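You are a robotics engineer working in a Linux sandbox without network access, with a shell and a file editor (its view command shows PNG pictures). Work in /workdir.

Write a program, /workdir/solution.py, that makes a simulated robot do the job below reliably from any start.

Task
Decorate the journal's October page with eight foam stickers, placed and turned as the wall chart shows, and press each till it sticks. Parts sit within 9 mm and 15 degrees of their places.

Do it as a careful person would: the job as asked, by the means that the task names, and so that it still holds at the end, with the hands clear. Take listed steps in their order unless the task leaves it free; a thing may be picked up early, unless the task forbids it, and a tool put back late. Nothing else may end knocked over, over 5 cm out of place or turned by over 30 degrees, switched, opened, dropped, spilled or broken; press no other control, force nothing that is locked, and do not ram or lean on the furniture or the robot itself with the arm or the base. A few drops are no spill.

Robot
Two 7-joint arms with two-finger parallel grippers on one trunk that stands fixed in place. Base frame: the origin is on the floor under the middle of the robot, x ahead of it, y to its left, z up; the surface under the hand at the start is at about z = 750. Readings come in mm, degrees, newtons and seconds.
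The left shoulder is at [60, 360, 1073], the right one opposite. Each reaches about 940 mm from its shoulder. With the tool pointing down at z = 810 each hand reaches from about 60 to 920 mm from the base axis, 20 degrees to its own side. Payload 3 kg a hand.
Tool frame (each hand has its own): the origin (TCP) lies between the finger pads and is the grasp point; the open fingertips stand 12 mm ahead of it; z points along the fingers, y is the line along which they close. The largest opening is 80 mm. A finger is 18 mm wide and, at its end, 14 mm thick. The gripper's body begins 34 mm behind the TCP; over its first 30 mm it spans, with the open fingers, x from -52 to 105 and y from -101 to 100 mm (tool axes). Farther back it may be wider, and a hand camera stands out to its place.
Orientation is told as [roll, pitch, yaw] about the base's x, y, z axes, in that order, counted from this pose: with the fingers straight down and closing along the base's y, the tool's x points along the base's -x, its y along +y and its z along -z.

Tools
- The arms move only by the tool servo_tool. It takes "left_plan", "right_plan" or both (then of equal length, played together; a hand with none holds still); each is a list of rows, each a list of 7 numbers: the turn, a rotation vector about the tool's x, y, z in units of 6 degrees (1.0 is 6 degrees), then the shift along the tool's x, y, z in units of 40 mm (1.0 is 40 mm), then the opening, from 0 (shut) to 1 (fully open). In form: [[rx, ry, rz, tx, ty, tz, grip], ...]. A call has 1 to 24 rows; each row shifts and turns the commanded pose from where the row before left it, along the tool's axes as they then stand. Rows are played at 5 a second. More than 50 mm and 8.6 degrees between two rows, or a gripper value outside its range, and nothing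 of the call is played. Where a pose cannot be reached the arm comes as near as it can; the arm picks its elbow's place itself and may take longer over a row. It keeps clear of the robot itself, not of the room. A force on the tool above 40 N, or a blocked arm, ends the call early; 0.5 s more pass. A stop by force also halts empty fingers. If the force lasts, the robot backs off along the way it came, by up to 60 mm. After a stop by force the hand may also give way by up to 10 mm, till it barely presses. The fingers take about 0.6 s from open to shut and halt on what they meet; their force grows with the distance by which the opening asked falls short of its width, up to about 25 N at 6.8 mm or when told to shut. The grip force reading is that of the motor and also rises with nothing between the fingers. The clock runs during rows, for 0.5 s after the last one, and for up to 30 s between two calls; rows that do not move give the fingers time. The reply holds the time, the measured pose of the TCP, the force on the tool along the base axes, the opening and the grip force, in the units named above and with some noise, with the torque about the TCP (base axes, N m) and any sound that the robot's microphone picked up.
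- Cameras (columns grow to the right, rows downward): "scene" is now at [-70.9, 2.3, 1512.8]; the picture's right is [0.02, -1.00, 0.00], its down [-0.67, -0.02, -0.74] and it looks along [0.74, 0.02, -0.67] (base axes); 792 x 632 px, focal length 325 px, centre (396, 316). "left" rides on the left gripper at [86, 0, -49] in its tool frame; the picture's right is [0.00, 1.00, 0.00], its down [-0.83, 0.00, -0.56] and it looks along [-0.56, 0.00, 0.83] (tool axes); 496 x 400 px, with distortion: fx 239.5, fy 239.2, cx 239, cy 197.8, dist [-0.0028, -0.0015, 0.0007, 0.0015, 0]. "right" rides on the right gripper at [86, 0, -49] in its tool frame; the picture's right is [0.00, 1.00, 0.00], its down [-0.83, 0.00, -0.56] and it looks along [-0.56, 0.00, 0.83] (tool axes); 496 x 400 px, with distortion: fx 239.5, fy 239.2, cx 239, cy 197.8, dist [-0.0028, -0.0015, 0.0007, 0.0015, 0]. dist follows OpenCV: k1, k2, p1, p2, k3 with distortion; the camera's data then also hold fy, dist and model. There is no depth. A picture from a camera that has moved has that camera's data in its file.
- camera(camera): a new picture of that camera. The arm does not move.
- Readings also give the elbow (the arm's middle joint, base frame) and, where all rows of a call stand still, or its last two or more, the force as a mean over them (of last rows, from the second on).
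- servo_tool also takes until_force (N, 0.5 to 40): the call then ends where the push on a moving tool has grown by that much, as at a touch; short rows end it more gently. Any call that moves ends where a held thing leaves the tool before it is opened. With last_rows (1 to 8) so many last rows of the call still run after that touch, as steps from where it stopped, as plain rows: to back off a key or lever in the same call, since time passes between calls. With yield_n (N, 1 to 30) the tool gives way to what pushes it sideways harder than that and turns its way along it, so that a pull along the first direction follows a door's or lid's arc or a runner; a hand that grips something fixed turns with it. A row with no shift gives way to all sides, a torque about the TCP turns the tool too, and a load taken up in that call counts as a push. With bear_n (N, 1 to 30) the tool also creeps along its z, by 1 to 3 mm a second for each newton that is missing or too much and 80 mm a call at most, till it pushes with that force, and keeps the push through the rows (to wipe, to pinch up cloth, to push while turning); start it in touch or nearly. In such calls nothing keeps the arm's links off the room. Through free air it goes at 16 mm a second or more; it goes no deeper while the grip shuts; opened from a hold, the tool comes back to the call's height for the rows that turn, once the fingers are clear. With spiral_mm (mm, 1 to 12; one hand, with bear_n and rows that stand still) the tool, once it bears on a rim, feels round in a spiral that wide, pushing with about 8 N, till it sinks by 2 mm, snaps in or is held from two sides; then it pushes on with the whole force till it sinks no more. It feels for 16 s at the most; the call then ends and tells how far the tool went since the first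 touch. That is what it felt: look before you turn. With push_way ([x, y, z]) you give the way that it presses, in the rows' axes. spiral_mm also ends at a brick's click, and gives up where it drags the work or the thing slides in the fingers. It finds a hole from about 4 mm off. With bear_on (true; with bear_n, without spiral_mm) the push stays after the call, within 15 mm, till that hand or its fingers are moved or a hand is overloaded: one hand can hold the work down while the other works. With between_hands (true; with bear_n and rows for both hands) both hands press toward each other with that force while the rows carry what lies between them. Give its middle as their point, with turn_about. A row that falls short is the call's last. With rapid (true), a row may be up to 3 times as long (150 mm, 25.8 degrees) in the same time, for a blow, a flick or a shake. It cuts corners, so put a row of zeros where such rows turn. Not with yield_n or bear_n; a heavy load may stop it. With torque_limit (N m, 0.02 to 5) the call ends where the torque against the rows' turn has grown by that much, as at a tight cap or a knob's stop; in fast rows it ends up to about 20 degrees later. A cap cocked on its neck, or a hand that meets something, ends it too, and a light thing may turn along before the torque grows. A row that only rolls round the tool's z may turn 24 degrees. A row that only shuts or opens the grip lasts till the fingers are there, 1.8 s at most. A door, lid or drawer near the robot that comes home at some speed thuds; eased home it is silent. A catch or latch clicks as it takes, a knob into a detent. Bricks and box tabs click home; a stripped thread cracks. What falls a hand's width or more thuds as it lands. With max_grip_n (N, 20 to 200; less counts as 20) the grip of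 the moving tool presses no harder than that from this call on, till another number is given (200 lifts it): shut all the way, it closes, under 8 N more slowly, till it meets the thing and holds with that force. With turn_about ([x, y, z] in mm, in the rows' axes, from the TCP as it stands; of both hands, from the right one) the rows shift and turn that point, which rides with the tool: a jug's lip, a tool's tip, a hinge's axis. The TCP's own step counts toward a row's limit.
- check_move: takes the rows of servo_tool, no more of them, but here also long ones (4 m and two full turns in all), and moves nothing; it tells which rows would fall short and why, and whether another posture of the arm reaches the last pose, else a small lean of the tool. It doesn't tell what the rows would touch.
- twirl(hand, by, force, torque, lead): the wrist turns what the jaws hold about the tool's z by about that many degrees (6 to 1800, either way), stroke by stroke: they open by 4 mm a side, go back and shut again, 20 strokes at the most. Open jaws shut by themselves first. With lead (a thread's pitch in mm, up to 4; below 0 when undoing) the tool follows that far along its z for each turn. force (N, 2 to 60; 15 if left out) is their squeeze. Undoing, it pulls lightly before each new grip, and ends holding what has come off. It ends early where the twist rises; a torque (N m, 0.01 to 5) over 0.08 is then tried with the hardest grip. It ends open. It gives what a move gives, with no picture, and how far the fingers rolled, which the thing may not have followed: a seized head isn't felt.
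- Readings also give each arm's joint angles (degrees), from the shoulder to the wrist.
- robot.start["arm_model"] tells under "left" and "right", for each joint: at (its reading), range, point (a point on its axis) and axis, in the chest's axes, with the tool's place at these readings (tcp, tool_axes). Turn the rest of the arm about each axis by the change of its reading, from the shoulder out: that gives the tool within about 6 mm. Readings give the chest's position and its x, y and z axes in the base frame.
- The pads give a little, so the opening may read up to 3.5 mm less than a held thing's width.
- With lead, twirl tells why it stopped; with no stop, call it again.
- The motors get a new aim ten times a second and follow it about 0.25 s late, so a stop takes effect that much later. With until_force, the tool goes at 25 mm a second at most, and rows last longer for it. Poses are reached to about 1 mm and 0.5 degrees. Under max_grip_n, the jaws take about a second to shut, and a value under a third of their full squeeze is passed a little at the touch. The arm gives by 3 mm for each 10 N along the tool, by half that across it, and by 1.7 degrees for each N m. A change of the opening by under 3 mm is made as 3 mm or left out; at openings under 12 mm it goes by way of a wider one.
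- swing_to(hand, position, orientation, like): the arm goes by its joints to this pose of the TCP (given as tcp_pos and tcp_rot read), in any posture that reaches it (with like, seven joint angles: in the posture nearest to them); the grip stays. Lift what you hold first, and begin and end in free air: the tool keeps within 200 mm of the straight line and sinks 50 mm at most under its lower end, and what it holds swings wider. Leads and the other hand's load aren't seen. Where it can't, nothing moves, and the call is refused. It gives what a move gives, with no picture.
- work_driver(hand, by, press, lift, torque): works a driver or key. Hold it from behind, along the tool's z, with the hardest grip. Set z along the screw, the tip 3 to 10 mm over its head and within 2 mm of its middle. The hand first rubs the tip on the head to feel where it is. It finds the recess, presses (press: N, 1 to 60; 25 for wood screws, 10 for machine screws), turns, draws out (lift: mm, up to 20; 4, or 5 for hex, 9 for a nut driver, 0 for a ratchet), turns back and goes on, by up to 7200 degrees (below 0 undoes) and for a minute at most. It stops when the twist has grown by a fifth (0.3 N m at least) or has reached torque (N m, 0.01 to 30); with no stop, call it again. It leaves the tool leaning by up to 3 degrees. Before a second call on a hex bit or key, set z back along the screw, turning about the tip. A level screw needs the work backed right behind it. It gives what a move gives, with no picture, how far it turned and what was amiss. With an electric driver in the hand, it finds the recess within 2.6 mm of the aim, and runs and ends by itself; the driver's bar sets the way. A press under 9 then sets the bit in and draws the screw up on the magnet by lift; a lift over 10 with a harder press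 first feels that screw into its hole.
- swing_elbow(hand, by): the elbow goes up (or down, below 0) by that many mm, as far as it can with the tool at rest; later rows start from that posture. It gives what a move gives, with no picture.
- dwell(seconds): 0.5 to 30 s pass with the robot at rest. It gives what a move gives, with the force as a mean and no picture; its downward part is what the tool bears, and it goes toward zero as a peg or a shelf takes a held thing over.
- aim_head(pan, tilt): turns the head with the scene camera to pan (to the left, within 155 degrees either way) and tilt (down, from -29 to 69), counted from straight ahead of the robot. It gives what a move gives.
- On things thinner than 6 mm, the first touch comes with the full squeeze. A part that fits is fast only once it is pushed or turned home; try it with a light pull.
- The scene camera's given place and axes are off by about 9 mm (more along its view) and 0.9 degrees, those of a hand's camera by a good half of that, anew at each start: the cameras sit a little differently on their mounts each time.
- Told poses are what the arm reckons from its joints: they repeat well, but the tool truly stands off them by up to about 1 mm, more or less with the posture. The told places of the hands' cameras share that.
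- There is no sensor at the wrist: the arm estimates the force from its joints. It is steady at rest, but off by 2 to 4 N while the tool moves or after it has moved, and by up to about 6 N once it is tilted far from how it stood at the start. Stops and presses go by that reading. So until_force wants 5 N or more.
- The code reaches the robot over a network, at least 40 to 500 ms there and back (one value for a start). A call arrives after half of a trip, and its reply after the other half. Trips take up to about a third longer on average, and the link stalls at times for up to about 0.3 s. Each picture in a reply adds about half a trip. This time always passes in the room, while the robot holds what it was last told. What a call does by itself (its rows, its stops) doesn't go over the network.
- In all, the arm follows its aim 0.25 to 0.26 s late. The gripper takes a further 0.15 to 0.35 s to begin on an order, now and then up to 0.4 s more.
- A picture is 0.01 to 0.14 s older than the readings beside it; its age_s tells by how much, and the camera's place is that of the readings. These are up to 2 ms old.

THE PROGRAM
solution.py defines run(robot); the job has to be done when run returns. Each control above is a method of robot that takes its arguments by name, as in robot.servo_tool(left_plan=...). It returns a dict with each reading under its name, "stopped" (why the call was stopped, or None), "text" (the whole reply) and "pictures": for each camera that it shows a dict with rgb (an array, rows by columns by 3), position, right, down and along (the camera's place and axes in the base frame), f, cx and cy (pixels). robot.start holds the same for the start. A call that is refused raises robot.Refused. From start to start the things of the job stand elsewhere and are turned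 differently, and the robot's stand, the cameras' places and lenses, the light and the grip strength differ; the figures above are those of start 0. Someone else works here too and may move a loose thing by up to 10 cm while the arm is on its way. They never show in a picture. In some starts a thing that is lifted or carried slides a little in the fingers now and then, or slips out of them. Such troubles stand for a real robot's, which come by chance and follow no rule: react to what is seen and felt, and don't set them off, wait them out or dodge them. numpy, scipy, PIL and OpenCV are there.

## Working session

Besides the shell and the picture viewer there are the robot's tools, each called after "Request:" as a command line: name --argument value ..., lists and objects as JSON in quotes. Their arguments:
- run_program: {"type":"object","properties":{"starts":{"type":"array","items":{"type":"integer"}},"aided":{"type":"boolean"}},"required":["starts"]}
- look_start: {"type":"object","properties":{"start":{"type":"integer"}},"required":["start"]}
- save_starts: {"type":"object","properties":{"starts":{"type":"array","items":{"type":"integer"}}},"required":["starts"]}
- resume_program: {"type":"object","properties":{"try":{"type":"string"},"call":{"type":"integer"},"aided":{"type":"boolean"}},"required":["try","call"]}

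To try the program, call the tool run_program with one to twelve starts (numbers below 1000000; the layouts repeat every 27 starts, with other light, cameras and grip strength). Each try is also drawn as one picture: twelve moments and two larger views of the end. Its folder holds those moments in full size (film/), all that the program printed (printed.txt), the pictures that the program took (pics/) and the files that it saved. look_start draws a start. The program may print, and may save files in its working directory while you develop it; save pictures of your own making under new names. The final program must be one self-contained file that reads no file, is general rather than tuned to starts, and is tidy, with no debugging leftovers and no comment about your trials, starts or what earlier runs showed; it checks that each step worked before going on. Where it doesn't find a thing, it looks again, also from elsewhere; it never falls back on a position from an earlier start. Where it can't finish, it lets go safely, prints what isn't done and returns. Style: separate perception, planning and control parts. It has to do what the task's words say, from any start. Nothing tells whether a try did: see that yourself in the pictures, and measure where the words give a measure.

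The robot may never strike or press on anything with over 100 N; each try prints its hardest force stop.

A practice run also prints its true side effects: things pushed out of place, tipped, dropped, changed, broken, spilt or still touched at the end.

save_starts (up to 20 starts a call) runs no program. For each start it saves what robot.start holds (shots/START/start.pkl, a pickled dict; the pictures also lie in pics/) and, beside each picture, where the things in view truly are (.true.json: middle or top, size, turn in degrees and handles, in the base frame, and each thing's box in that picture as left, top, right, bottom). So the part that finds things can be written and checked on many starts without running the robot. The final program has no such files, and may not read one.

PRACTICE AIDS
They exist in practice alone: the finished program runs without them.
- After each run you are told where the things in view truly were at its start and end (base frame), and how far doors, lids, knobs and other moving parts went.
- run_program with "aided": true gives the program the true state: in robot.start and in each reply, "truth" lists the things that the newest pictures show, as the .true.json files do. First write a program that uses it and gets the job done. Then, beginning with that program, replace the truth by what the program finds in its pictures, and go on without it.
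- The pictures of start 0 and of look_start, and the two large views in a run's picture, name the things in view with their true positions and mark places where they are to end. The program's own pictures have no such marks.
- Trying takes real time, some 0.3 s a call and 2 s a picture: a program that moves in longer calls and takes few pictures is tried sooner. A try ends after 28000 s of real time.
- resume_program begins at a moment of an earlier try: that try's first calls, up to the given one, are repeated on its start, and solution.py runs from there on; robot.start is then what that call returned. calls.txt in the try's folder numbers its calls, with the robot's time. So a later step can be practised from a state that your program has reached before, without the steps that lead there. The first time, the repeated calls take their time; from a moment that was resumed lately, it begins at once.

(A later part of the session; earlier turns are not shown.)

Request:
run_program --starts '[1017,1018,1019,1020,1021,1022,1023,1024,1025,1026,1089,1094]' --aided true

```text
start 1017: the program ran to its end; ended at 908 s after 443 calls; force stops 0; side effects: none; picture: runs/028_start1017/film.png
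truly, at the start (base frame, mm): foam ice cream sticker middle [865.0, -82.0, 780.0], turned -86.0 degrees; foam donut sticker middle [732.0, -36.0, 780.0], turned -86.0 degrees; foam ice lolly sticker middle [792.0, -32.0, 780.0], turned -86.0 degrees; foam macaron sticker middle [860.0, -26.0, 780.0], turned -86.0 degrees; foam cupcake sticker middle [741.0, -148.0, 780.0], turned -86.0 degrees; foam cheesecake sticker middle [797.0, -87.0, 780.0], turned -86.0 degrees; foam chocolate cake sticker middle [801.0, -143.0, 780.0], turned -86.0 degrees; foam strawberry sticker middle [737.0, -92.0, 780.0], turned -86.0 degrees; magenta gel pen cap middle [658.0, 103.0, 885.0], turned 67.0 degrees; grey fineliner cap middle [704.0, 147.0, 879.0], turned 170.0 degrees; pink highlighter cap middle [675.0, 135.0, 866.0], turned 77.0 degrees; black fineliner cap middle [669.0, 79.0, 879.0], turned 64.0 degrees; blue fineliner cap middle [693.0, 68.0, 879.0], turned 82.0 degrees; mint highlighter cap middle [728.0, 125.0, 866.0], turned 119.0 degrees; lilac highlighter cap middle [724.0, 85.0, 866.0], turned 78.0 degrees; thermal printer design dial middle [629.0, -252.0, 807.0], turned to -0.0 degrees (shut -45.0, open 45.0)
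truly, at the end (base frame, mm): foam ice cream sticker middle [662.0, 270.0, 759.0], turned -80.0 degrees; foam donut sticker middle [669.0, 222.0, 759.0], turned -92.0 degrees; foam ice lolly sticker middle [663.0, 179.0, 759.0], turned -114.0 degrees; foam macaron sticker middle [596.0, 181.0, 759.0], turned -90.0 degrees; foam cupcake sticker middle [512.0, 275.0, 759.0], turned -69.0 degrees; foam cheesecake sticker middle [506.0, 232.0, 759.0], turned -89.0 degrees; foam chocolate cake sticker middle [514.0, 183.0, 759.0], turned -111.0 degrees; foam strawberry sticker middle [560.0, 277.0, 759.0], turned -90.0 degrees; cupcake sticker middle [558.0, 548.0, 762.0], turned -94.0 degrees; donut sticker middle [606.0, 541.0, 759.0], turned -94.0 degrees; cheesecake sticker middle [557.0, 518.0, 762.0], turned -94.0 degrees; sticker sheet fold middle [572.0, 513.0, 761.0], turned to 0.0 degrees (shut 0.0, open 70.0); clear sticker sheet middle [618.0, 510.0, 758.0], turned -94.0 degrees; washi tape roll middle [535.0, 618.0, 757.0], turned -20.0 degrees; sticker pack middle [633.0, 509.0, 757.0], turned -94.0 degrees; sticker book cover middle [570.0, 495.0, 757.0], turned to -0.0 degrees (shut 0.0, open 175.0)
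truly, parts that move: thermal printer design dial turns from -45 (shut) to 45 (open) degrees: -0 at the start, -0 to -0 on the way, -0 at the end; print key slides from 0 (shut) to 2 (open) mm: -0 at the start, -0 to -0 on the way, -0 at the end; thermal printer power switch slides from 0 (shut) to 10 (open) mm: 0 at the start, 0 to 0 on the way, 0 at the end; sticker sheet fold turns from 0 (shut) to 70 (open) degrees: 0 at the start, 0 to 0 on the way, 0 at the end; thermal printer lid turns from 0 (shut) to 105 (open) degrees: -0 at the start, -0 to -0 on the way, -0 at the end; sticker sheet fold turns from 0 (shut) to 70 (open) degrees: 0 at the start, 0 to 0 on the way, 0 at the end; sticker pack end flap turns from 0 (shut) to 178 (open) degrees: -0 at the start, -0 to -0 on the way, -0 at the end; sticker sheet fold turns from 0 (shut) to 70 (open) degrees: -0 at the start, -0 to -0 on the way, -0 at the end
Done: the sticker for 28 mm from the page's left and 30 mm from its top, off by 1.1 mm and 0 degrees.
Done: the sticker for 77 mm from the page's left and 24 mm from its top, off by 1.4 mm and 3 degrees.
Done: the sticker for 120 mm from the page's left and 33 mm from its top, off by 3.0 mm and 4 degrees.
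Done: the sticker for 119 mm from the page's left and 99 mm from its top, off by 0.6 mm and 0 degrees.
Done: the sticker for 19 mm from the page's left and 136 mm from its top, off by 3.4 mm and 0 degrees.
Done: the sticker for 23 mm from the page's left and 183 mm from its top, off by 0.2 mm and 1 degrees.
Done: the sticker for 68 mm from the page's left and 185 mm from its top, off by 1.8 mm and 1 degrees.
Done: the sticker for 117 mm from the page's left and 180 mm from its top, off by 1.0 mm and 0 degrees.

start 1018: the program ran to its end; ended at 941 s after 471 calls; force stops 0; side effects: none; picture: runs/028_start1018/film.png
truly, at the start (base frame, mm): foam ice cream sticker middle [835.0, -146.0, 780.0], turned -105.0 degrees; foam donut sticker middle [725.0, -59.0, 780.0], turned -105.0 degrees; foam ice lolly sticker middle [783.0, -74.0, 780.0], turned -105.0 degrees; foam macaron sticker middle [849.0, -92.0, 780.0], turned -105.0 degrees; foam cupcake sticker middle [696.0, -167.0, 780.0], turned -105.0 degrees; foam cheesecake sticker middle [769.0, -128.0, 780.0], turned -105.0 degrees; foam chocolate cake sticker middle [754.0, -182.0, 780.0], turned -105.0 degrees; foam strawberry sticker middle [711.0, -113.0, 780.0], turned -105.0 degrees; striped planet sticker middle [521.0, 279.0, 766.0], turned -90.0 degrees; magenta gel pen cap middle [658.0, 53.0, 885.0], turned 67.0 degrees; slim teal star sticker middle [540.0, 292.0, 766.0], turned -90.0 degrees; pink highlighter cap middle [675.0, 85.0, 866.0], turned 77.0 degrees; coral sunburst sticker middle [519.0, 305.0, 766.0], turned -90.0 degrees; grey fineliner cap middle [704.0, 97.0, 879.0], turned 170.0 degrees; october page middle [605.0, 179.0, 757.0], turned to -0.0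 degrees (shut 0.0, open 178.0); tracker page fold middle [606.0, 267.0, 764.0], turned to 0.0 degrees (shut 0.0, open 60.0)
truly, at the end (base frame, mm): foam ice cream sticker middle [660.0, 219.0, 759.0], turned -76.0 degrees; foam donut sticker middle [672.0, 172.0, 759.0], turned -87.0 degrees; foam ice lolly sticker middle [663.0, 131.0, 759.0], turned -115.0 degrees; foam macaron sticker middle [595.0, 130.0, 759.0], turned -86.0 degrees; foam cupcake sticker middle [512.0, 223.0, 759.0], turned -70.0 degrees; foam cheesecake sticker middle [507.0, 180.0, 759.0], turned -88.0 degrees; foam chocolate cake sticker middle [514.0, 133.0, 759.0], turned -109.0 degrees; foam strawberry sticker middle [558.0, 228.0, 759.0], turned -89.0 degrees; washi tape roll middle [535.0, 568.0, 757.0], turned -20.0 degrees; cupcake sticker middle [558.0, 498.0, 762.0], turned -94.0 degrees; donut sticker middle [606.0, 491.0, 759.0], turned -94.0 degrees; star sticker sheet middle [600.0, 640.0, 750.0], turned -97.0 degrees; sticker sheet fold middle [572.0, 463.0, 761.0], turned to 0.0 degrees (shut 0.0, open 70.0); clear sticker sheet middle [618.0, 460.0, 758.0], turned -94.0 degrees; sticker pack middle [633.0, 459.0, 757.0], turned -94.0 degrees; sticker book cover middle [570.0, 445.0, 757.0], turned to -0.0 degrees (shut 0.0, open 175.0)
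truly, parts that move: october page turns from 0 (shut) to 178 (open) degrees: -0 at the start, -0 to -0 on the way, -0 at the end; tracker page fold turns from 0 (shut) to 60 (open) degrees: 0 at the start, 0 to 0.2 on the way, 0.2 at the end; thermal printer design dial turns from -45 (shut) to 45 (open) degrees: -0 at the start, -0 to -0 on the way, -0 at the end; print key slides from 0 (shut) to 2 (open) mm: -0 at the start, -0 to -0 on the way, -0 at the end; thermal printer power switch slides from 0 (shut) to 10 (open) mm: 0 at the start, 0 to 0 on the way, 0 at the end; sticker pack end flap turns from 0 (shut) to 178 (open) degrees: -0 at the start, -0 to -0 on the way, -0 at the end; sticker sheet fold turns from 0 (shut) to 70 (open) degrees: 0 at the start, 0 to 0 on the way, 0 at the end; sticker sheet fold turns from 0 (shut) to 70 (open) degrees: -0 at the start, -0 to -0 on the way, -0 at the end
Done: the sticker for 28 mm from the page's left and 30 mm from its top, off by 1.8 mm and 4 degrees.
Done: the sticker for 77 mm from the page's left and 24 mm from its top, off by 1.9 mm and 3 degrees.
Done: the sticker for 120 mm from the page's left and 33 mm from its top, off by 0.3 mm and 5 degrees.
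Done: the sticker for 119 mm from the page's left and 99 mm from its top, off by 2.0 mm and 3 degrees.
Done: the sticker for 19 mm from the page's left and 135 mm from its top, off by 1.2 mm and 1 degrees.
Done: the sticker for 23 mm from the page's left and 183 mm from its top, off by 1.4 mm and 1 degrees.
Done: the sticker for 68 mm from the page's left and 185 mm from its top, off by 0.7 mm and 1 degrees.
Done: the sticker for 117 mm from the page's left and 180 mm from its top, off by 0.7 mm and 1 degrees.

start 1019: the program ran to its end; ended at 1396 s after 763 calls; force stops 0; side effects: none; picture: runs/028_start1019/film.png
truly, at the start (base frame, mm): foam ice cream sticker middle [851.0, -64.0, 780.0], turned -76.0 degrees; foam donut sticker middle [713.0, -40.0, 780.0], turned -76.0 degrees; foam ice lolly sticker middle [771.0, -26.0, 780.0], turned -76.0 degrees; foam macaron sticker middle [837.0, -10.0, 780.0], turned -76.0 degrees; foam cupcake sticker middle [739.0, -149.0, 780.0], turned -76.0 degrees; foam cheesecake sticker middle [784.0, -80.0, 780.0], turned -76.0 degrees; foam chocolate cake sticker middle [798.0, -134.0, 780.0], turned -76.0 degrees; foam strawberry sticker middle [726.0, -94.0, 780.0], turned -76.0 degrees; magenta gel pen cap middle [658.0, 103.0, 885.0], turned 67.0 degrees; thermal printer power switch middle [625.0, -299.0, 805.0], slid to 0.0 (shut 0.0, open 10.0); pink highlighter cap middle [675.0, 135.0, 866.0], turned 77.0 degrees; print key middle [627.0, -280.0, 802.0], slid to -0.0 (shut 0.0, open 2.0); thermal printer design dial middle [629.0, -252.0, 807.0], turned to -0.0 degrees (shut -45.0, open 45.0); black fineliner cap middle [669.0, 79.0, 879.0], turned 64.0 degrees; grey fineliner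 cap middle [704.0, 147.0, 879.0], turned 170.0 degrees; thermal printer lid middle [699.0, -280.0, 805.0], turned to -0.0 degrees (shut 0.0, open 105.0)
truly, at the end (base frame, mm): foam ice cream sticker middle [663.0, 269.0, 759.0], turned -80.0 degrees; foam donut sticker middle [672.0, 224.0, 759.0], turned -88.0 degrees; foam ice lolly sticker middle [665.0, 183.0, 759.0], turned -107.0 degrees; foam macaron sticker middle [598.0, 181.0, 759.0], turned -89.0 degrees; foam cupcake sticker middle [513.0, 275.0, 759.0], turned -69.0 degrees; foam cheesecake sticker middle [509.0, 230.0, 759.0], turned -87.0 degrees; foam chocolate cake sticker middle [515.0, 183.0, 759.0], turned -111.0 degrees; foam strawberry sticker middle [559.0, 280.0, 759.0], turned -90.0 degrees; cupcake sticker middle [558.0, 548.0, 762.0], turned -94.0 degrees; donut sticker middle [606.0, 541.0, 759.0], turned -94.0 degrees; cheesecake sticker middle [557.0, 518.0, 762.0], turned -94.0 degrees; sticker sheet fold middle [572.0, 513.0, 761.0], turned to 0.0 degrees (shut 0.0, open 70.0); sticker pack end flap middle [535.0, 516.0, 764.0], turned to -0.0 degrees (shut 0.0, open 178.0); sticker sheet fold middle [541.0, 515.0, 762.0], turned to -0.0 degrees (shut 0.0, open 70.0); clear sticker sheet middle [618.0, 510.0, 758.0], turned -94.0 degrees; washi tape roll middle [535.0, 618.0, 757.0], turned -20.0 degrees
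truly, parts that move: thermal printer power switch slides from 0 (shut) to 10 (open) mm: 0 at the start, 0 to 0 on the way, 0 at the end; print key slides from 0 (shut) to 2 (open) mm: -0 at the start, -0 to -0 on the way, -0 at the end; thermal printer design dial turns from -45 (shut) to 45 (open) degrees: -0 at the start, -0 to -0 on the way, -0 at the end; thermal printer lid turns from 0 (shut) to 105 (open) degrees: -0 at the start, -0 to -0 on the way, -0 at the end; sticker sheet fold turns from 0 (shut) to 70 (open) degrees: 0 at the start, 0 to 0 on the way, 0 at the end; sticker pack end flap turns from 0 (shut) to 178 (open) degrees: -0 at the start, -0 to -0 on the way, -0 at the end; sticker sheet fold turns from 0 (shut) to 70 (open) degrees: -0 at the start, -0 to -0 on the way, -0 at the end; sticker sheet fold turns from 0 (shut) to 70 (open) degrees: 0 at the start, 0 to 0 on the way, 0 at the end
Done: the sticker for 28 mm from the page's left and 30 mm from its top, off by 0.9 mm and 1 degrees.
Done: the sticker for 76 mm from the page's left and 24 mm from its top, off by 0.4 mm and 2 degrees.
Done: the sticker for 120 mm from the page's left and 33 mm from its top, off by 0.6 mm and 2 degrees.
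Done: the sticker for 119 mm from the page's left and 99 mm from its top, off by 0.9 mm and 0 degrees.
Done: the sticker for 19 mm from the page's left and 136 mm from its top, off by 0.5 mm and 1 degrees.
Done: the sticker for 23 mm from the page's left and 183 mm from its top, off by 1.1 mm and 0 degrees.
Done: the sticker for 68 mm from the page's left and 185 mm from its top, off by 0.2 mm and 3 degrees.
Done: the sticker for 117 mm from the page's left and 180 mm from its top, off by 1.3 mm and 1 degrees.

start 1020: the program ran to its end; ended at 1927 s after 881 calls; force stops 0; side effects: none; picture: runs/028_start1020/film.png
truly, at the start (base frame, mm): foam ice cream sticker middle [823.0, -7.0, 780.0], turned -87.0 degrees; foam donut sticker middle [691.0, 41.0, 780.0], turned -87.0 degrees; foam ice lolly sticker middle [751.0, 45.0, 780.0], turned -87.0 degrees; foam macaron sticker middle [819.0, 48.0, 780.0], turned -87.0 degrees; foam cupcake sticker middle [697.0, -70.0, 780.0], turned -87.0 degrees; foam cheesecake sticker middle [754.0, -11.0, 780.0], turned -87.0 degrees; foam chocolate cake sticker middle [757.0, -67.0, 780.0], turned -87.0 degrees; foam strawberry sticker middle [694.0, -15.0, 780.0], turned -87.0 degrees; magenta gel pen cap middle [658.0, 153.0, 885.0], turned 67.0 degrees; striped planet sticker middle [521.0, 379.0, 766.0], turned -90.0 degrees; pink highlighter cap middle [675.0, 185.0, 866.0], turned 77.0 degrees; slim teal star sticker middle [540.0, 393.0, 766.0], turned -90.0 degrees; coral sunburst sticker middle [519.0, 405.0, 766.0], turned -90.0 degrees; october page middle [605.0, 279.0, 757.0], turned to -0.0 degrees (shut 0.0, open 178.0); grey fineliner cap middle [704.0, 197.0, 879.0],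 turned 170.0 degrees; black fineliner cap middle [669.0, 129.0, 879.0], turned 64.0 degrees
truly, at the end (base frame, mm): foam donut sticker middle [671.0, 273.0, 759.0], turned -84.0 degrees; foam ice lolly sticker middle [662.0, 230.0, 759.0], turned -113.0 degrees; foam macaron sticker middle [595.0, 230.0, 759.0], turned -90.0 degrees; foam cupcake sticker middle [511.0, 325.0, 759.0], turned -70.0 degrees; foam cheesecake sticker middle [507.0, 280.0, 759.0], turned -88.0 degrees; foam chocolate cake sticker middle [514.0, 236.0, 759.0], turned -109.0 degrees; foam strawberry sticker middle [558.0, 330.0, 759.0], turned -90.0 degrees; sticker sheet fold middle [572.0, 563.0, 761.0], turned to 0.0 degrees (shut 0.0, open 70.0); sticker pack end flap middle [535.0, 566.0, 764.0], turned to -0.0 degrees (shut 0.0, open 178.0); sticker sheet fold middle [541.0, 565.0, 762.0], turned to -0.0 degrees (shut 0.0, open 70.0); donut sticker middle [606.0, 591.0, 759.0], turned -94.0 degrees; macaron sticker middle [562.0, 529.0, 761.0], turned -91.0 degrees; clear sticker sheet middle [618.0, 560.0, 758.0], turned -94.0 degrees; sticker book cover middle [570.0, 545.0, 757.0], turned to -0.0 degrees (shut 0.0, open 175.0); ice cream sticker middle [617.0, 536.0, 758.0], turned -94.0 degrees; sticker pack middle [633.0, 559.0, 757.0], turned -94.0 degrees
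truly, parts that move: october page turns from 0 (shut) to 178 (open) degrees: -0 at the start, -0 to -0 on the way, -0 at the end; sticker sheet fold turns from 0 (shut) to 70 (open) degrees: 0 at the start, 0 to 0 on the way, 0 at the end; sticker pack end flap turns from 0 (shut) to 178 (open) degrees: -0 at the start, -0 to -0 on the way, -0 at the end; sticker sheet fold turns from 0 (shut) to 70 (open) degrees: -0 at the start, -0 to -0 on the way, -0 at the end; sticker book cover turns from 0 (shut) to 175 (open) degrees: -0 at the start, -0 to -0 on the way, -0 at the end; thermal printer design dial turns from -45 (shut) to 45 (open) degrees: -0 at the start, -0 to -0 on the way, -0 at the end; thermal printer lid turns from 0 (shut) to 105 (open) degrees: -0 at the start, -0 to -0 on the way, -0 at the end; print key slides from 0 (shut) to 2 (open) mm: -0 at the start, -0 to -0 on the way, -0 at the end
Not done: the sticker for 28 mm from the page's left and 30 mm from its top: it wasn't found.
Done: the sticker for 77 mm from the page's left and 24 mm from its top, off by 1.8 mm and 6 degrees.
Done: the sticker for 120 mm from the page's left and 33 mm from its top, off by 1.4 mm and 4 degrees.
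Done: the sticker for 119 mm from the page's left and 99 mm from its top, off by 0.9 mm and 0 degrees.
Done: the sticker for 19 mm from the page's left and 135 mm from its top, off by 0.3 mm and 0 degrees.
Done: the sticker for 23 mm from the page's left and 183 mm from its top, off by 0.6 mm and 0 degrees.
Done: the sticker for 68 mm from the page's left and 185 mm from its top, off by 0.7 mm and 1 degrees.
Done: the sticker for 117 mm from the page's left and 180 mm from its top, off by 3.0 mm and 0 degrees.

start 1021: the program ran to its end; ended at 943 s after 463 calls; force stops 0; side effects: none; picture: runs/028_start1021/film.png
truly, at the start (base frame, mm): foam ice cream sticker middle [833.0, -121.0, 780.0], turned -89.0 degrees; foam donut sticker middle [703.0, -68.0, 780.0], turned -89.0 degrees; foam ice lolly sticker middle [763.0, -67.0, 780.0], turned -89.0 degrees; foam macaron sticker middle [831.0, -65.0, 780.0], turned -89.0 degrees; foam cupcake sticker middle [706.0, -180.0, 780.0], turned -89.0 degrees; foam cheesecake sticker middle [764.0, -123.0, 780.0], turned -89.0 degrees; foam chocolate cake sticker middle [766.0, -179.0, 780.0], turned -89.0 degrees; foam strawberry sticker middle [704.0, -124.0, 780.0], turned -89.0 degrees; magenta gel pen cap middle [658.0, 53.0, 885.0], turned 67.0 degrees; pink highlighter cap middle [675.0, 85.0, 866.0], turned 77.0 degrees; black fineliner cap middle [669.0, 29.0, 879.0], turned 64.0 degrees; grey fineliner cap middle [704.0, 97.0, 879.0], turned 170.0 degrees; striped planet sticker middle [521.0, 279.0, 766.0], turned -90.0 degrees; october page middle [605.0, 179.0, 757.0], turned to -0.0 degrees (shut 0.0, open 178.0); blank page middle [605.0, 179.0, 756.0], turned to -0.0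 degrees (shut 0.0, open 178.0); blue fineliner cap middle [693.0, 18.0, 879.0], turned 82.0 degrees
truly, at the end (base frame, mm): foam ice cream sticker middle [659.0, 218.0, 759.0], turned -80.0 degrees; foam donut sticker middle [668.0, 173.0, 759.0], turned -89.0 degrees; foam ice lolly sticker middle [661.0, 130.0, 759.0], turned -114.0 degrees; foam macaron sticker middle [593.0, 130.0, 759.0], turned -90.0 degrees; foam cupcake sticker middle [511.0, 222.0, 759.0], turned -70.0 degrees; foam cheesecake sticker middle [504.0, 181.0, 759.0], turned -86.0 degrees; foam chocolate cake sticker middle [510.0, 133.0, 759.0], turned -110.0 degrees; foam strawberry sticker middle [557.0, 232.0, 759.0], turned -90.0 degrees; washi tape roll middle [535.0, 568.0, 757.0], turned -20.0 degrees; cupcake sticker middle [558.0, 498.0, 762.0], turned -94.0 degrees; donut sticker middle [606.0, 491.0, 759.0], turned -94.0 degrees; star sticker sheet middle [600.0, 640.0, 750.0], turned -97.0 degrees; sticker sheet fold middle [572.0, 463.0, 761.0], turned to 0.0 degrees (shut 0.0, open 70.0); clear sticker sheet middle [618.0, 460.0, 758.0], turned -94.0 degrees; sticker pack middle [633.0, 459.0, 757.0], turned -94.0 degrees; sticker book cover middle [570.0, 445.0, 757.0], turned to -0.0 degrees (shut 0.0, open 175.0)
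truly, parts that move: october page turns from 0 (shut) to 178 (open) degrees: -0 at the start, -0 to -0 on the way, -0 at the end; blank page turns from 0 (shut) to 178 (open) degrees: -0 at the start, -0 to -0 on the way, -0 at the end; thermal printer design dial turns from -45 (shut) to 45 (open) degrees: -0 at the start, -0 to -0 on the way, -0 at the end; sticker pack end flap turns from 0 (shut) to 178 (open) degrees: -0 at the start, -0 to -0 on the way, -0 at the end; sticker sheet fold turns from 0 (shut) to 70 (open) degrees: 0 at the start, 0 to 0 on the way, 0 at the end; sticker sheet fold turns from 0 (shut) to 70 (open) degrees: 0 at the start, 0 to 0 on the way, 0 at the end; sticker sheet fold turns from 0 (shut) to 70 (open) degrees: -0 at the start, -0 to -0 on the way, -0 at the end; thermal printer power switch slides from 0 (shut) to 10 (open) mm: 0 at the start, 0 to 0 on the way, 0 at the end
Done: the sticker for 28 mm from the page's left and 30 mm from its top, off by 0.5 mm and 0 degrees.
Done: the sticker for 77 mm from the page's left and 24 mm from its top, off by 1.5 mm and 1 degrees.
Done: the sticker for 120 mm from the page's left and 33 mm from its top, off by 2.1 mm and 4 degrees.
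Done: the sticker for 119 mm from the page's left and 99 mm from its top, off by 1.2 mm and 0 degrees.
Done: the sticker for 19 mm from the page's left and 136 mm from its top, off by 2.1 mm and 1 degrees.
Done: the sticker for 23 mm from the page's left and 183 mm from its top, off by 2.5 mm and 0 degrees.
Done: the sticker for 68 mm from the page's left and 185 mm from its top, off by 2.4 mm and 1 degrees.
Done: the sticker for 117 mm from the page's left and 180 mm from its top, off by 1.7 mm and 0 degrees.

start 1022: the program ran to its end; ended at 1006 s after 505 calls; force stops 0; side effects: none; picture: runs/028_start1022/film.png
truly, at the start (base frame, mm): foam ice cream sticker middle [819.0, -107.0, 780.0], turned -90.0 degrees; foam donut sticker middle [690.0, -52.0, 780.0], turned -90.0 degrees; foam ice lolly sticker middle [750.0, -52.0, 780.0], turned -90.0 degrees; foam macaron sticker middle [818.0, -52.0, 780.0], turned -90.0 degrees; foam cupcake sticker middle [691.0, -164.0, 780.0], turned -90.0 degrees; foam cheesecake sticker middle [751.0, -108.0, 780.0], turned -90.0 degrees; foam chocolate cake sticker middle [751.0, -164.0, 780.0], turned -90.0 degrees; foam strawberry sticker middle [691.0, -108.0, 780.0], turned -90.0 degrees; magenta gel pen cap middle [658.0, 103.0, 885.0], turned 67.0 degrees; pink highlighter cap middle [675.0, 135.0, 866.0], turned 77.0 degrees; black fineliner cap middle [669.0, 79.0, 879.0], turned 64.0 degrees; grey fineliner cap middle [704.0, 147.0, 879.0], turned 170.0 degrees; blue fineliner cap middle [693.0, 68.0, 879.0], turned 82.0 degrees; thermal printer power switch middle [625.0, -299.0, 805.0], slid to 0.0 (shut 0.0, open 10.0); thermal printer design dial middle [629.0, -252.0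, 807.0], turned to -0.0 degrees (shut -45.0, open 45.0); print key middle [627.0, -280.0, 802.0], slid to -0.0 (shut 0.0, open 2.0)
truly, at the end (base frame, mm): foam ice cream sticker middle [659.0, 268.0, 759.0], turned -81.0 degrees; foam donut sticker middle [671.0, 224.0, 759.0], turned -96.0 degrees; foam ice lolly sticker middle [663.0, 182.0, 759.0], turned -109.0 degrees; foam macaron sticker middle [597.0, 180.0, 759.0], turned -90.0 degrees; foam cupcake sticker middle [513.0, 277.0, 759.0], turned -70.0 degrees; foam cheesecake sticker middle [508.0, 232.0, 759.0], turned -89.0 degrees; foam chocolate cake sticker middle [514.0, 187.0, 759.0], turned -112.0 degrees; foam strawberry sticker middle [560.0, 281.0, 759.0], turned -89.0 degrees; cupcake sticker middle [558.0, 548.0, 762.0], turned -94.0 degrees; donut sticker middle [606.0, 541.0, 759.0], turned -94.0 degrees; cheesecake sticker middle [557.0, 518.0, 762.0], turned -94.0 degrees; sticker sheet fold middle [572.0, 513.0, 761.0], turned to 0.0 degrees (shut 0.0, open 70.0); sticker pack end flap middle [535.0, 516.0, 764.0], turned to -0.0 degrees (shut 0.0, open 178.0); sticker sheet fold middle [541.0, 515.0, 762.0], turned to -0.0 degrees (shut 0.0, open 70.0); clear sticker sheet middle [618.0, 511.0, 758.0], turned -94.0 degrees; washi tape roll middle [535.0, 618.0, 757.0], turned -20.0 degrees
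truly, parts that move: thermal printer power switch slides from 0 (shut) to 10 (open) mm: 0 at the start, 0 to 0 on the way, 0 at the end; thermal printer design dial turns from -45 (shut) to 45 (open) degrees: -0 at the start, -0 to -0 on the way, -0 at the end; print key slides from 0 (shut) to 2 (open) mm: -0 at the start, -0 to -0 on the way, -0 at the end; sticker sheet fold turns from 0 (shut) to 70 (open) degrees: 0 at the start, 0 to 0 on the way, 0 at the end; sticker pack end flap turns from 0 (shut) to 178 (open) degrees: -0 at the start, -0 to -0 on the way, -0 at the end; sticker sheet fold turns from 0 (shut) to 70 (open) degrees: 0 at the start, 0 to 0 on the way, 0 at the end; sticker sheet fold turns from 0 (shut) to 70 (open) degrees: -0 at the start, -0 to -0 on the way, -0 at the end; thermal printer lid turns from 0 (shut) to 105 (open) degrees: -0 at the start, -0 to -0 on the way, -0 at the end
Done: the sticker for 28 mm from the page's left and 30 mm from its top, off by 3.0 mm and 1 degrees.
Done: the sticker for 77 mm from the page's left and 24 mm from its top, off by 0.8 mm and 5 degrees.
Done: the sticker for 120 mm from the page's left and 33 mm from its top, off by 1.1 mm and 1 degrees.
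Done: the sticker for 119 mm from the page's left and 99 mm from its top, off by 1.2 mm and 0 degrees.
Done: the sticker for 19 mm from the page's left and 136 mm from its top, off by 0.4 mm and 0 degrees.
Done: the sticker for 23 mm from the page's left and 183 mm from its top, off by 0.9 mm and 1 degrees.
Done: the sticker for 68 mm from the page's left and 185 mm from its top, off by 2.1 mm and 7 degrees.
Done: the sticker for 117 mm from the page's left and 180 mm from its top, off by 1.8 mm and 1 degrees.

start 1023: the program ran to its end; ended at 941 s after 465 calls; force stops 0; side effects: none; picture: runs/028_start1023/film.png
truly, at the start (base frame, mm): foam ice cream sticker middle [880.0, -180.0, 780.0], turned -88.0 degrees; foam donut sticker middle [749.0, -130.0, 780.0], turned -88.0 degrees; foam ice lolly sticker middle [809.0, -127.0, 780.0], turned -88.0 degrees; foam macaron sticker middle [877.0, -124.0, 780.0], turned -88.0 degrees; foam cupcake sticker middle [754.0, -241.0, 780.0], turned -88.0 degrees; foam cheesecake sticker middle [811.0, -183.0, 780.0], turned -88.0 degrees; foam chocolate cake sticker middle [814.0, -239.0, 780.0], turned -88.0 degrees; foam strawberry sticker middle [751.0, -186.0, 780.0], turned -88.0 degrees; magenta gel pen cap middle [708.0, 3.0, 885.0], turned 67.0 degrees; pink highlighter cap middle [725.0, 35.0, 866.0], turned 77.0 degrees; black fineliner cap middle [719.0, -21.0, 879.0], turned 64.0 degrees; striped planet sticker middle [571.0, 229.0, 766.0], turned -90.0 degrees; grey fineliner cap middle [754.0, 47.0, 879.0], turned 170.0 degrees; october page middle [655.0, 129.0, 757.0], turned to -0.0 degrees (shut 0.0, open 178.0); blank page middle [655.0, 129.0, 756.0], turned to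 -0.0 degrees (shut 0.0, open 178.0); bullet journal middle [655.0, 130.0, 753.0], turned -90.0 degrees
truly, at the end (base frame, mm): foam ice cream sticker middle [713.0, 168.0, 759.0], turned -79.0 degrees; foam donut sticker middle [721.0, 123.0, 759.0], turned -87.0 degrees; foam ice lolly sticker middle [714.0, 81.0, 759.0], turned -108.0 degrees; foam macaron sticker middle [646.0, 80.0, 759.0], turned -90.0 degrees; foam cupcake sticker middle [563.0, 173.0, 759.0], turned -69.0 degrees; foam cheesecake sticker middle [558.0, 128.0, 759.0], turned -87.0 degrees; foam chocolate cake sticker middle [565.0, 83.0, 759.0], turned -112.0 degrees; foam strawberry sticker middle [609.0, 179.0, 759.0], turned -90.0 degrees; washi tape roll middle [585.0, 518.0, 757.0], turned -20.0 degrees; star sticker sheet middle [650.0, 590.0, 750.0], turned -97.0 degrees; cupcake sticker middle [608.0, 448.0, 762.0], turned -94.0 degrees; thermal printer power switch middle [675.0, -399.0, 805.0], slid to 0.0 (shut 0.0, open 10.0); donut sticker middle [656.0, 441.0, 759.0], turned -94.0 degrees; cheesecake sticker middle [607.0, 418.0, 762.0], turned -94.0 degrees; print key middle [677.0, -380.0, 802.0], slid to -0.0 (shut 0.0, open 2.0); sticker sheet fold middle [622.0, 413.0, 761.0], turned to 0.0 degrees (shut 0.0, open 70.0)
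truly, parts that move: october page turns from 0 (shut) to 178 (open) degrees: -0 at the start, -0 to -0 on the way, -0 at the end; blank page turns from 0 (shut) to 178 (open) degrees: -0 at the start, -0 to -0 on the way, -0 at the end; sticker pack end flap turns from 0 (shut) to 178 (open) degrees: -0 at the start, -0 to -0 on the way, -0 at the end; sticker sheet fold turns from 0 (shut) to 70 (open) degrees: -0 at the start, -0 to -0 on the way, 0 at the end; thermal printer design dial turns from -45 (shut) to 45 (open) degrees: -0 at the start, -0 to -0 on the way, -0 at the end; thermal printer power switch slides from 0 (shut) to 10 (open) mm: 0 at the start, 0 to 0 on the way, 0 at the end; print key slides from 0 (shut) to 2 (open) mm: -0 at the start, -0 to -0 on the way, -0 at the end; tracker page fold turns from 0 (shut) to 60 (open) degrees: -0.6 at the start, -0.6 to 0.2 on the way, 0.2 at the end
Done: the sticker for 28 mm from the page's left and 30 mm from its top, off by 1.1 mm and 0 degrees.
Done: the sticker for 76 mm from the page's left and 25 mm from its top, off by 0.9 mm and 1 degrees.
Done: the sticker for 120 mm from the page's left and 33 mm from its top, off by 1.0 mm and 1 degrees.
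Done: the sticker for 119 mm from the page's left and 99 mm from its top, off by 1.1 mm and 1 degrees.
Done: the sticker for 19 mm from the page's left and 136 mm from its top, off by 0.4 mm and 1 degrees.
Done: the sticker for 23 mm from the page's left and 183 mm from its top, off by 0.7 mm and 0 degrees.
Done: the sticker for 68 mm from the page's left and 185 mm from its top, off by 1.4 mm and 10 degrees.
Done: the sticker for 117 mm from the page's left and 180 mm from its top, off by 0.8 mm and 2 degrees.

start 1024: the program ran to its end; ended at 1358 s after 752 calls; force stops 0; side effects: none; picture: runs/028_start1024/film.png
truly, at the start (base frame, mm): foam ice cream sticker middle [835.0, -71.0, 780.0], turned -82.0 degrees; foam donut sticker middle [700.0, -33.0, 780.0], turned -82.0 degrees; foam ice lolly sticker middle [759.0, -25.0, 780.0], turned -82.0 degrees; foam macaron sticker middle [826.0, -15.0, 780.0], turned -82.0 degrees; foam cupcake sticker middle [715.0, -144.0, 780.0], turned -82.0 degrees; foam cheesecake sticker middle [767.0, -80.0, 780.0], turned -82.0 degrees; foam chocolate cake sticker middle [775.0, -135.0, 780.0], turned -82.0 degrees; foam strawberry sticker middle [707.0, -88.0, 780.0], turned -82.0 degrees; pink highlighter cap middle [675.0, 135.0, 866.0], turned 77.0 degrees; magenta gel pen cap middle [658.0, 103.0, 885.0], turned 67.0 degrees; grey fineliner cap middle [704.0, 147.0, 879.0], turned 170.0 degrees; striped planet sticker middle [521.0, 329.0, 766.0], turned -90.0 degrees; tracker page fold middle [606.0, 317.0, 764.0], turned to 0.0 degrees (shut 0.0, open 60.0); black fineliner cap middle [669.0, 79.0, 879.0], turned 64.0 degrees; october page middle [605.0, 229.0, 757.0], turned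 to -0.0 degrees (shut 0.0, open 178.0); tracker page middle [606.0, 305.0, 761.0], turned to -0.3 degrees (shut 0.0, open 124.0)
truly, at the end (base frame, mm): foam ice cream sticker middle [664.0, 270.0, 759.0], turned -80.0 degrees; foam donut sticker middle [674.0, 225.0, 759.0], turned -95.0 degrees; foam ice lolly sticker middle [665.0, 183.0, 759.0], turned -109.0 degrees; foam macaron sticker middle [599.0, 180.0, 759.0], turned -87.0 degrees; foam cupcake sticker middle [515.0, 274.0, 759.0], turned -69.0 degrees; foam cheesecake sticker middle [510.0, 229.0, 759.0], turned -87.0 degrees; foam chocolate cake sticker middle [516.0, 182.0, 759.0], turned -110.0 degrees; foam strawberry sticker middle [559.0, 279.0, 759.0], turned -89.0 degrees; cupcake sticker middle [558.0, 548.0, 762.0], turned -94.0 degrees; donut sticker middle [606.0, 541.0, 759.0], turned -94.0 degrees; cheesecake sticker middle [557.0, 518.0, 762.0], turned -94.0 degrees; sticker sheet fold middle [572.0, 513.0, 761.0], turned to 0.0 degrees (shut 0.0, open 70.0); clear sticker sheet middle [618.0, 510.0, 758.0], turned -94.0 degrees; washi tape roll middle [535.0, 618.0, 757.0], turned -20.0 degrees; chocolate cake sticker middle [646.0, 540.0, 757.0], turned -94.0 degrees; sticker pack middle [633.0, 509.0, 757.0], turned -94.0 degrees
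truly, parts that move: tracker page fold turns from 0 (shut) to 60 (open) degrees: 0 at the start, 0 to 0.4 on the way, 0.4 at the end; october page turns from 0 (shut) to 178 (open) degrees: -0 at the start, -0 to -0 on the way, -0 at the end; tracker page turns from 0 (shut) to 124 (open) degrees: -0.3 at the start, -1.5 to -0.3 on the way, -1.5 at the end; thermal printer design dial turns from -45 (shut) to 45 (open) degrees: -0 at the start, -0 to -0 on the way, -0 at the end; thermal printer power switch slides from 0 (shut) to 10 (open) mm: 0 at the start, 0 to 0 on the way, 0 at the end; print key slides from 0 (shut) to 2 (open) mm: -0 at the start, -0 to -0 on the way, -0 at the end; sticker sheet fold turns from 0 (shut) to 70 (open) degrees: 0 at the start, 0 to 0 on the way, 0 at the end; sticker pack end flap turns from 0 (shut) to 178 (open) degrees: -0 at the start, -0 to -0 on the way, -0 at the end
Done: the sticker for 28 mm from the page's left and 30 mm from its top, off by 0.1 mm and 1 degrees.
Done: the sticker for 76 mm from the page's left and 24 mm from its top, off by 1.6 mm and 6 degrees.
Done: the sticker for 120 mm from the page's left and 33 mm from its top, off by 0.4 mm and 1 degrees.
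Done: the sticker for 119 mm from the page's left and 99 mm from its top, off by 1.1 mm and 2 degrees.
Done: the sticker for 19 mm from the page's left and 135 mm from its top, off by 2.4 mm and 0 degrees.
Done: the sticker for 23 mm from the page's left and 183 mm from its top, off by 0.3 mm and 0 degrees.
Done: the sticker for 68 mm from the page's left and 185 mm from its top, off by 1.0 mm and 2 degrees.
Done: the sticker for 117 mm from the page's left and 180 mm from its top, off by 2.0 mm and 0 degrees.

start 1025: the program ran to its end; ended at 2206 s after 994 calls; force stops 1, the hardest at 40 N; side effects: none; picture: runs/028_start1025/film.png
truly, at the start (base frame, mm): foam ice cream sticker middle [837.0, -81.0, 780.0], turned -92.0 degrees; foam donut sticker middle [711.0, -20.0, 780.0], turned -92.0 degrees; foam ice lolly sticker middle [771.0, -22.0, 780.0], turned -92.0 degrees; foam macaron sticker middle [839.0, -25.0, 780.0], turned -92.0 degrees; foam cupcake sticker middle [706.0, -132.0, 780.0], turned -92.0 degrees; foam cheesecake sticker middle [768.0, -78.0, 780.0], turned -92.0 degrees; foam chocolate cake sticker middle [766.0, -134.0, 780.0], turned -92.0 degrees; foam strawberry sticker middle [708.0, -76.0, 780.0], turned -92.0 degrees; magenta gel pen cap middle [658.0, 103.0, 885.0], turned 67.0 degrees; pink highlighter cap middle [675.0, 135.0, 866.0], turned 77.0 degrees; black fineliner cap middle [669.0, 79.0, 879.0], turned 64.0 degrees; grey fineliner cap middle [704.0, 147.0, 879.0], turned 170.0 degrees; blue fineliner cap middle [693.0, 68.0, 879.0], turned 82.0 degrees; magenta gel pen middle [668.0, 104.0, 827.0], turned 67.0 degrees; mint highlighter cap middle [728.0, 125.0, 866.0], turned 119.0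 degrees; lilac highlighter cap middle [724.0, 85.0, 866.0], turned 78.0 degrees
truly, at the end (base frame, mm): foam ice cream sticker middle [861.0, -71.0, 760.0], turned -134.0 degrees; foam donut sticker middle [672.0, 226.0, 759.0], turned -98.0 degrees; foam ice lolly sticker middle [666.0, 183.0, 759.0], turned -111.0 degrees; foam macaron sticker middle [598.0, 181.0, 759.0], turned -89.0 degrees; foam cupcake sticker middle [513.0, 274.0, 759.0], turned -68.0 degrees; foam cheesecake sticker middle [509.0, 229.0, 759.0], turned -86.0 degrees; foam chocolate cake sticker middle [516.0, 182.0, 759.0], turned -109.0 degrees; foam strawberry sticker middle [560.0, 279.0, 759.0], turned -88.0 degrees; cupcake sticker middle [558.0, 548.0, 762.0], turned -94.0 degrees; donut sticker middle [606.0, 541.0, 759.0], turned -94.0 degrees; sticker sheet fold middle [572.0, 513.0, 761.0], turned to 0.0 degrees (shut 0.0, open 70.0); washi tape roll middle [535.0, 618.0, 757.0], turned -20.0 degrees; clear sticker sheet middle [618.0, 510.0, 758.0], turned -94.0 degrees; sticker pack middle [633.0, 509.0, 757.0], turned -94.0 degrees; sticker book cover middle [570.0, 495.0, 757.0], turned to -0.0 degrees (shut 0.0, open 175.0); macaron sticker middle [563.0, 479.0, 761.0], turned -91.0 degrees
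truly, parts that move: sticker sheet fold turns from 0 (shut) to 70 (open) degrees: 0 at the start, 0 to 0 on the way, 0 at the end; sticker pack end flap turns from 0 (shut) to 178 (open) degrees: -0 at the start, -0 to -0 on the way, -0 at the end; sticker sheet fold turns from 0 (shut) to 70 (open) degrees: -0 at the start, -0 to -0 on the way, -0 at the end; thermal printer power switch slides from 0 (shut) to 10 (open) mm: 0 at the start, 0 to 0 on the way, 0 at the end; sticker sheet fold turns from 0 (shut) to 70 (open) degrees: 0 at the start, 0 to 0 on the way, 0 at the end; thermal printer design dial turns from -45 (shut) to 45 (open) degrees: -0 at the start, -0 to -0 on the way, -0 at the end; thermal printer lid turns from 0 (shut) to 105 (open) degrees: -0 at the start, -0 to -0 on the way, -0 at the end; october page turns from 0 (shut) to 178 (open) degrees: -0 at the start, -0 to -0 on the way, -0 at the end
Not done: the sticker for 28 mm from the page's left and 30 mm from its top: no grip on it is within reach and clear of other things.
Done: the sticker for 76 mm from the page's left and 24 mm from its top, off by 2.2 mm and 9 degrees.
Done: the sticker for 120 mm from the page's left and 33 mm from its top, off by 1.5 mm and 2 degrees.
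Done: the sticker for 119 mm from the page's left and 99 mm from its top, off by 0.2 mm and 0 degrees.
Done: the sticker for 19 mm from the page's left and 135 mm from its top, off by 0.4 mm and 1 degrees.
Done: the sticker for 23 mm from the page's left and 183 mm from its top, off by 0.3 mm and 0 degrees.
Done: the sticker for 68 mm from the page's left and 185 mm from its top, off by 1.6 mm and 1 degrees.
Done: the sticker for 117 mm from the page's left and 180 mm from its top, off by 0.9 mm and 1 degrees.

start 1026: the program ran to its end; ended at 939 s after 457 calls; force stops 0; side effects: none; picture: runs/028_start1026/film.png
truly, at the start (base frame, mm): foam ice cream sticker middle [848.0, -97.0, 780.0], turned -99.0 degrees; foam donut sticker middle [730.0, -22.0, 780.0], turned -99.0 degrees; foam ice lolly sticker middle [789.0, -31.0, 780.0], turned -99.0 degrees; foam macaron sticker middle [856.0, -41.0, 780.0], turned -99.0 degrees; foam cupcake sticker middle [713.0, -133.0, 780.0], turned -99.0 degrees; foam cheesecake sticker middle [781.0, -86.0, 780.0], turned -99.0 degrees; foam chocolate cake sticker middle [772.0, -142.0, 780.0], turned -99.0 degrees; foam strawberry sticker middle [721.0, -77.0, 780.0], turned -99.0 degrees; thermal printer power switch middle [625.0, -299.0, 805.0], slid to 0.0 (shut 0.0, open 10.0); thermal printer design dial middle [629.0, -252.0, 807.0], turned to -0.0 degrees (shut -45.0, open 45.0); print key middle [627.0, -280.0, 802.0], slid to -0.0 (shut 0.0, open 2.0); magenta gel pen cap middle [658.0, 103.0, 885.0], turned 67.0 degrees; thermal printer lid middle [699.0, -280.0, 805.0], turned to -0.0 degrees (shut 0.0, open 105.0); pink highlighter cap middle [675.0, 135.0, 866.0], turned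 77.0 degrees; grey fineliner cap middle [704.0, 147.0, 879.0], turned 170.0 degrees; black fineliner cap middle [669.0, 79.0, 879.0], turned 64.0 degrees
truly, at the end (base frame, mm): foam ice cream sticker middle [659.0, 270.0, 759.0], turned -79.0 degrees; foam donut sticker middle [669.0, 224.0, 759.0], turned -91.0 degrees; foam ice lolly sticker middle [662.0, 183.0, 759.0], turned -109.0 degrees; foam macaron sticker middle [596.0, 182.0, 759.0], turned -90.0 degrees; foam cupcake sticker middle [511.0, 277.0, 759.0], turned -69.0 degrees; foam cheesecake sticker middle [507.0, 231.0, 759.0], turned -90.0 degrees; foam chocolate cake sticker middle [512.0, 185.0, 759.0], turned -112.0 degrees; foam strawberry sticker middle [556.0, 282.0, 759.0], turned -91.0 degrees; donut sticker middle [606.0, 541.0, 759.0], turned -94.0 degrees; sticker sheet fold middle [572.0, 513.0, 761.0], turned to 0.0 degrees (shut 0.0, open 70.0); clear sticker sheet middle [618.0, 510.0, 758.0], turned -94.0 degrees; washi tape roll middle [535.0, 618.0, 757.0], turned -20.0 degrees; sticker pack middle [633.0, 509.0, 757.0], turned -94.0 degrees; sticker book cover middle [570.0, 495.0, 757.0], turned to -0.0 degrees (shut 0.0, open 175.0); macaron sticker middle [562.0, 479.0, 761.0], turned -91.0 degrees; ice cream sticker middle [617.0, 486.0, 758.0], turned -94.0 degrees
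truly, parts that move: thermal printer power switch slides from 0 (shut) to 10 (open) mm: 0 at the start, 0 to 0 on the way, 0 at the end; thermal printer design dial turns from -45 (shut) to 45 (open) degrees: -0 at the start, -0 to -0 on the way, -0 at the end; print key slides from 0 (shut) to 2 (open) mm: -0 at the start, -0 to -0 on the way, -0 at the end; thermal printer lid turns from 0 (shut) to 105 (open) degrees: -0 at the start, -0 to -0 on the way, -0 at the end; sticker sheet fold turns from 0 (shut) to 70 (open) degrees: 0 at the start, 0 to 0 on the way, 0 at the end; sticker pack end flap turns from 0 (shut) to 178 (open) degrees: -0 at the start, -0 to -0 on the way, -0 at the end; sticker sheet fold turns from 0 (shut) to 70 (open) degrees: -0 at the start, -0 to -0 on the way, -0 at the end; sticker sheet fold turns from 0 (shut) to 70 (open) degrees: 0 at the start, 0 to 0 on the way, 0 at the end
Done: the sticker for 28 mm from the page's left and 30 mm from its top, off by 1.2 mm and 0 degrees.
Done: the sticker for 77 mm from the page's left and 24 mm from its top, off by 0.6 mm and 1 degrees.
Done: the sticker for 120 mm from the page's left and 33 mm from its top, off by 0.7 mm and 1 degrees.
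Done: the sticker for 119 mm from the page's left and 99 mm from its top, off by 0.8 mm and 0 degrees.
Done: the sticker for 19 mm from the page's left and 136 mm from its top, off by 2.7 mm and 0 degrees.
Done: the sticker for 23 mm from the page's left and 183 mm from its top, off by 0.8 mm and 0 degrees.
Done: the sticker for 68 mm from the page's left and 185 mm from its top, off by 0.6 mm and 1 degrees.
Done: the sticker for 117 mm from the page's left and 180 mm from its top, off by 1.6 mm and 2 degrees.

start 1089: the program ran to its end; ended at 1516 s after 758 calls; force stops 0; side effects: none; picture: runs/028_start1089/film.png
truly, at the start (base frame, mm): foam ice cream sticker middle [833.0, -56.0, 780.0], turned -71.0 degrees; foam donut sticker middle [694.0, -44.0, 780.0], turned -71.0 degrees; foam ice lolly sticker middle [750.0, -25.0, 780.0], turned -71.0 degrees; foam macaron sticker middle [815.0, -3.0, 780.0], turned -71.0 degrees; foam cupcake sticker middle [729.0, -150.0, 780.0], turned -71.0 degrees; foam cheesecake sticker middle [768.0, -78.0, 780.0], turned -71.0 degrees; foam chocolate cake sticker middle [786.0, -131.0, 780.0], turned -71.0 degrees; foam strawberry sticker middle [712.0, -97.0, 780.0], turned -71.0 degrees; thermal printer design dial middle [629.0, -252.0, 807.0], turned to -0.0 degrees (shut -45.0, open 45.0); thermal printer power switch middle [625.0, -299.0, 805.0], slid to 0.0 (shut 0.0, open 10.0); print key middle [627.0, -280.0, 802.0], slid to -0.0 (shut 0.0, open 2.0); magenta gel pen cap middle [658.0, 103.0, 885.0], turned 67.0 degrees; pink highlighter cap middle [675.0, 135.0, 866.0], turned 77.0 degrees; grey fineliner cap middle [704.0, 147.0, 879.0], turned 170.0 degrees; thermal printer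 lid middle [699.0, -280.0, 805.0], turned to -0.0 degrees (shut 0.0, open 105.0); black fineliner cap middle [669.0, 79.0, 879.0], turned 64.0 degrees
truly, at the end (base frame, mm): foam ice cream sticker middle [660.0, 271.0, 759.0], turned -79.0 degrees; foam donut sticker middle [670.0, 224.0, 759.0], turned -86.0 degrees; foam ice lolly sticker middle [661.0, 187.0, 759.0], turned -115.0 degrees; foam macaron sticker middle [597.0, 180.0, 759.0], turned -86.0 degrees; foam cupcake sticker middle [511.0, 275.0, 759.0], turned -70.0 degrees; foam cheesecake sticker middle [506.0, 231.0, 759.0], turned -90.0 degrees; foam chocolate cake sticker middle [513.0, 183.0, 759.0], turned -110.0 degrees; foam strawberry sticker middle [558.0, 278.0, 759.0], turned -89.0 degrees; donut sticker middle [606.0, 541.0, 759.0], turned -94.0 degrees; sticker sheet fold middle [572.0, 513.0, 761.0], turned to 0.0 degrees (shut 0.0, open 70.0); clear sticker sheet middle [618.0, 510.0, 758.0], turned -94.0 degrees; washi tape roll middle [535.0, 618.0, 757.0], turned -20.0 degrees; sticker pack middle [633.0, 509.0, 757.0], turned -94.0 degrees; sticker book cover middle [570.0, 495.0, 757.0], turned to -0.0 degrees (shut 0.0, open 175.0); macaron sticker middle [563.0, 479.0, 761.0], turned -91.0 degrees; ice cream sticker middle [617.0, 486.0, 758.0], turned -94.0 degrees
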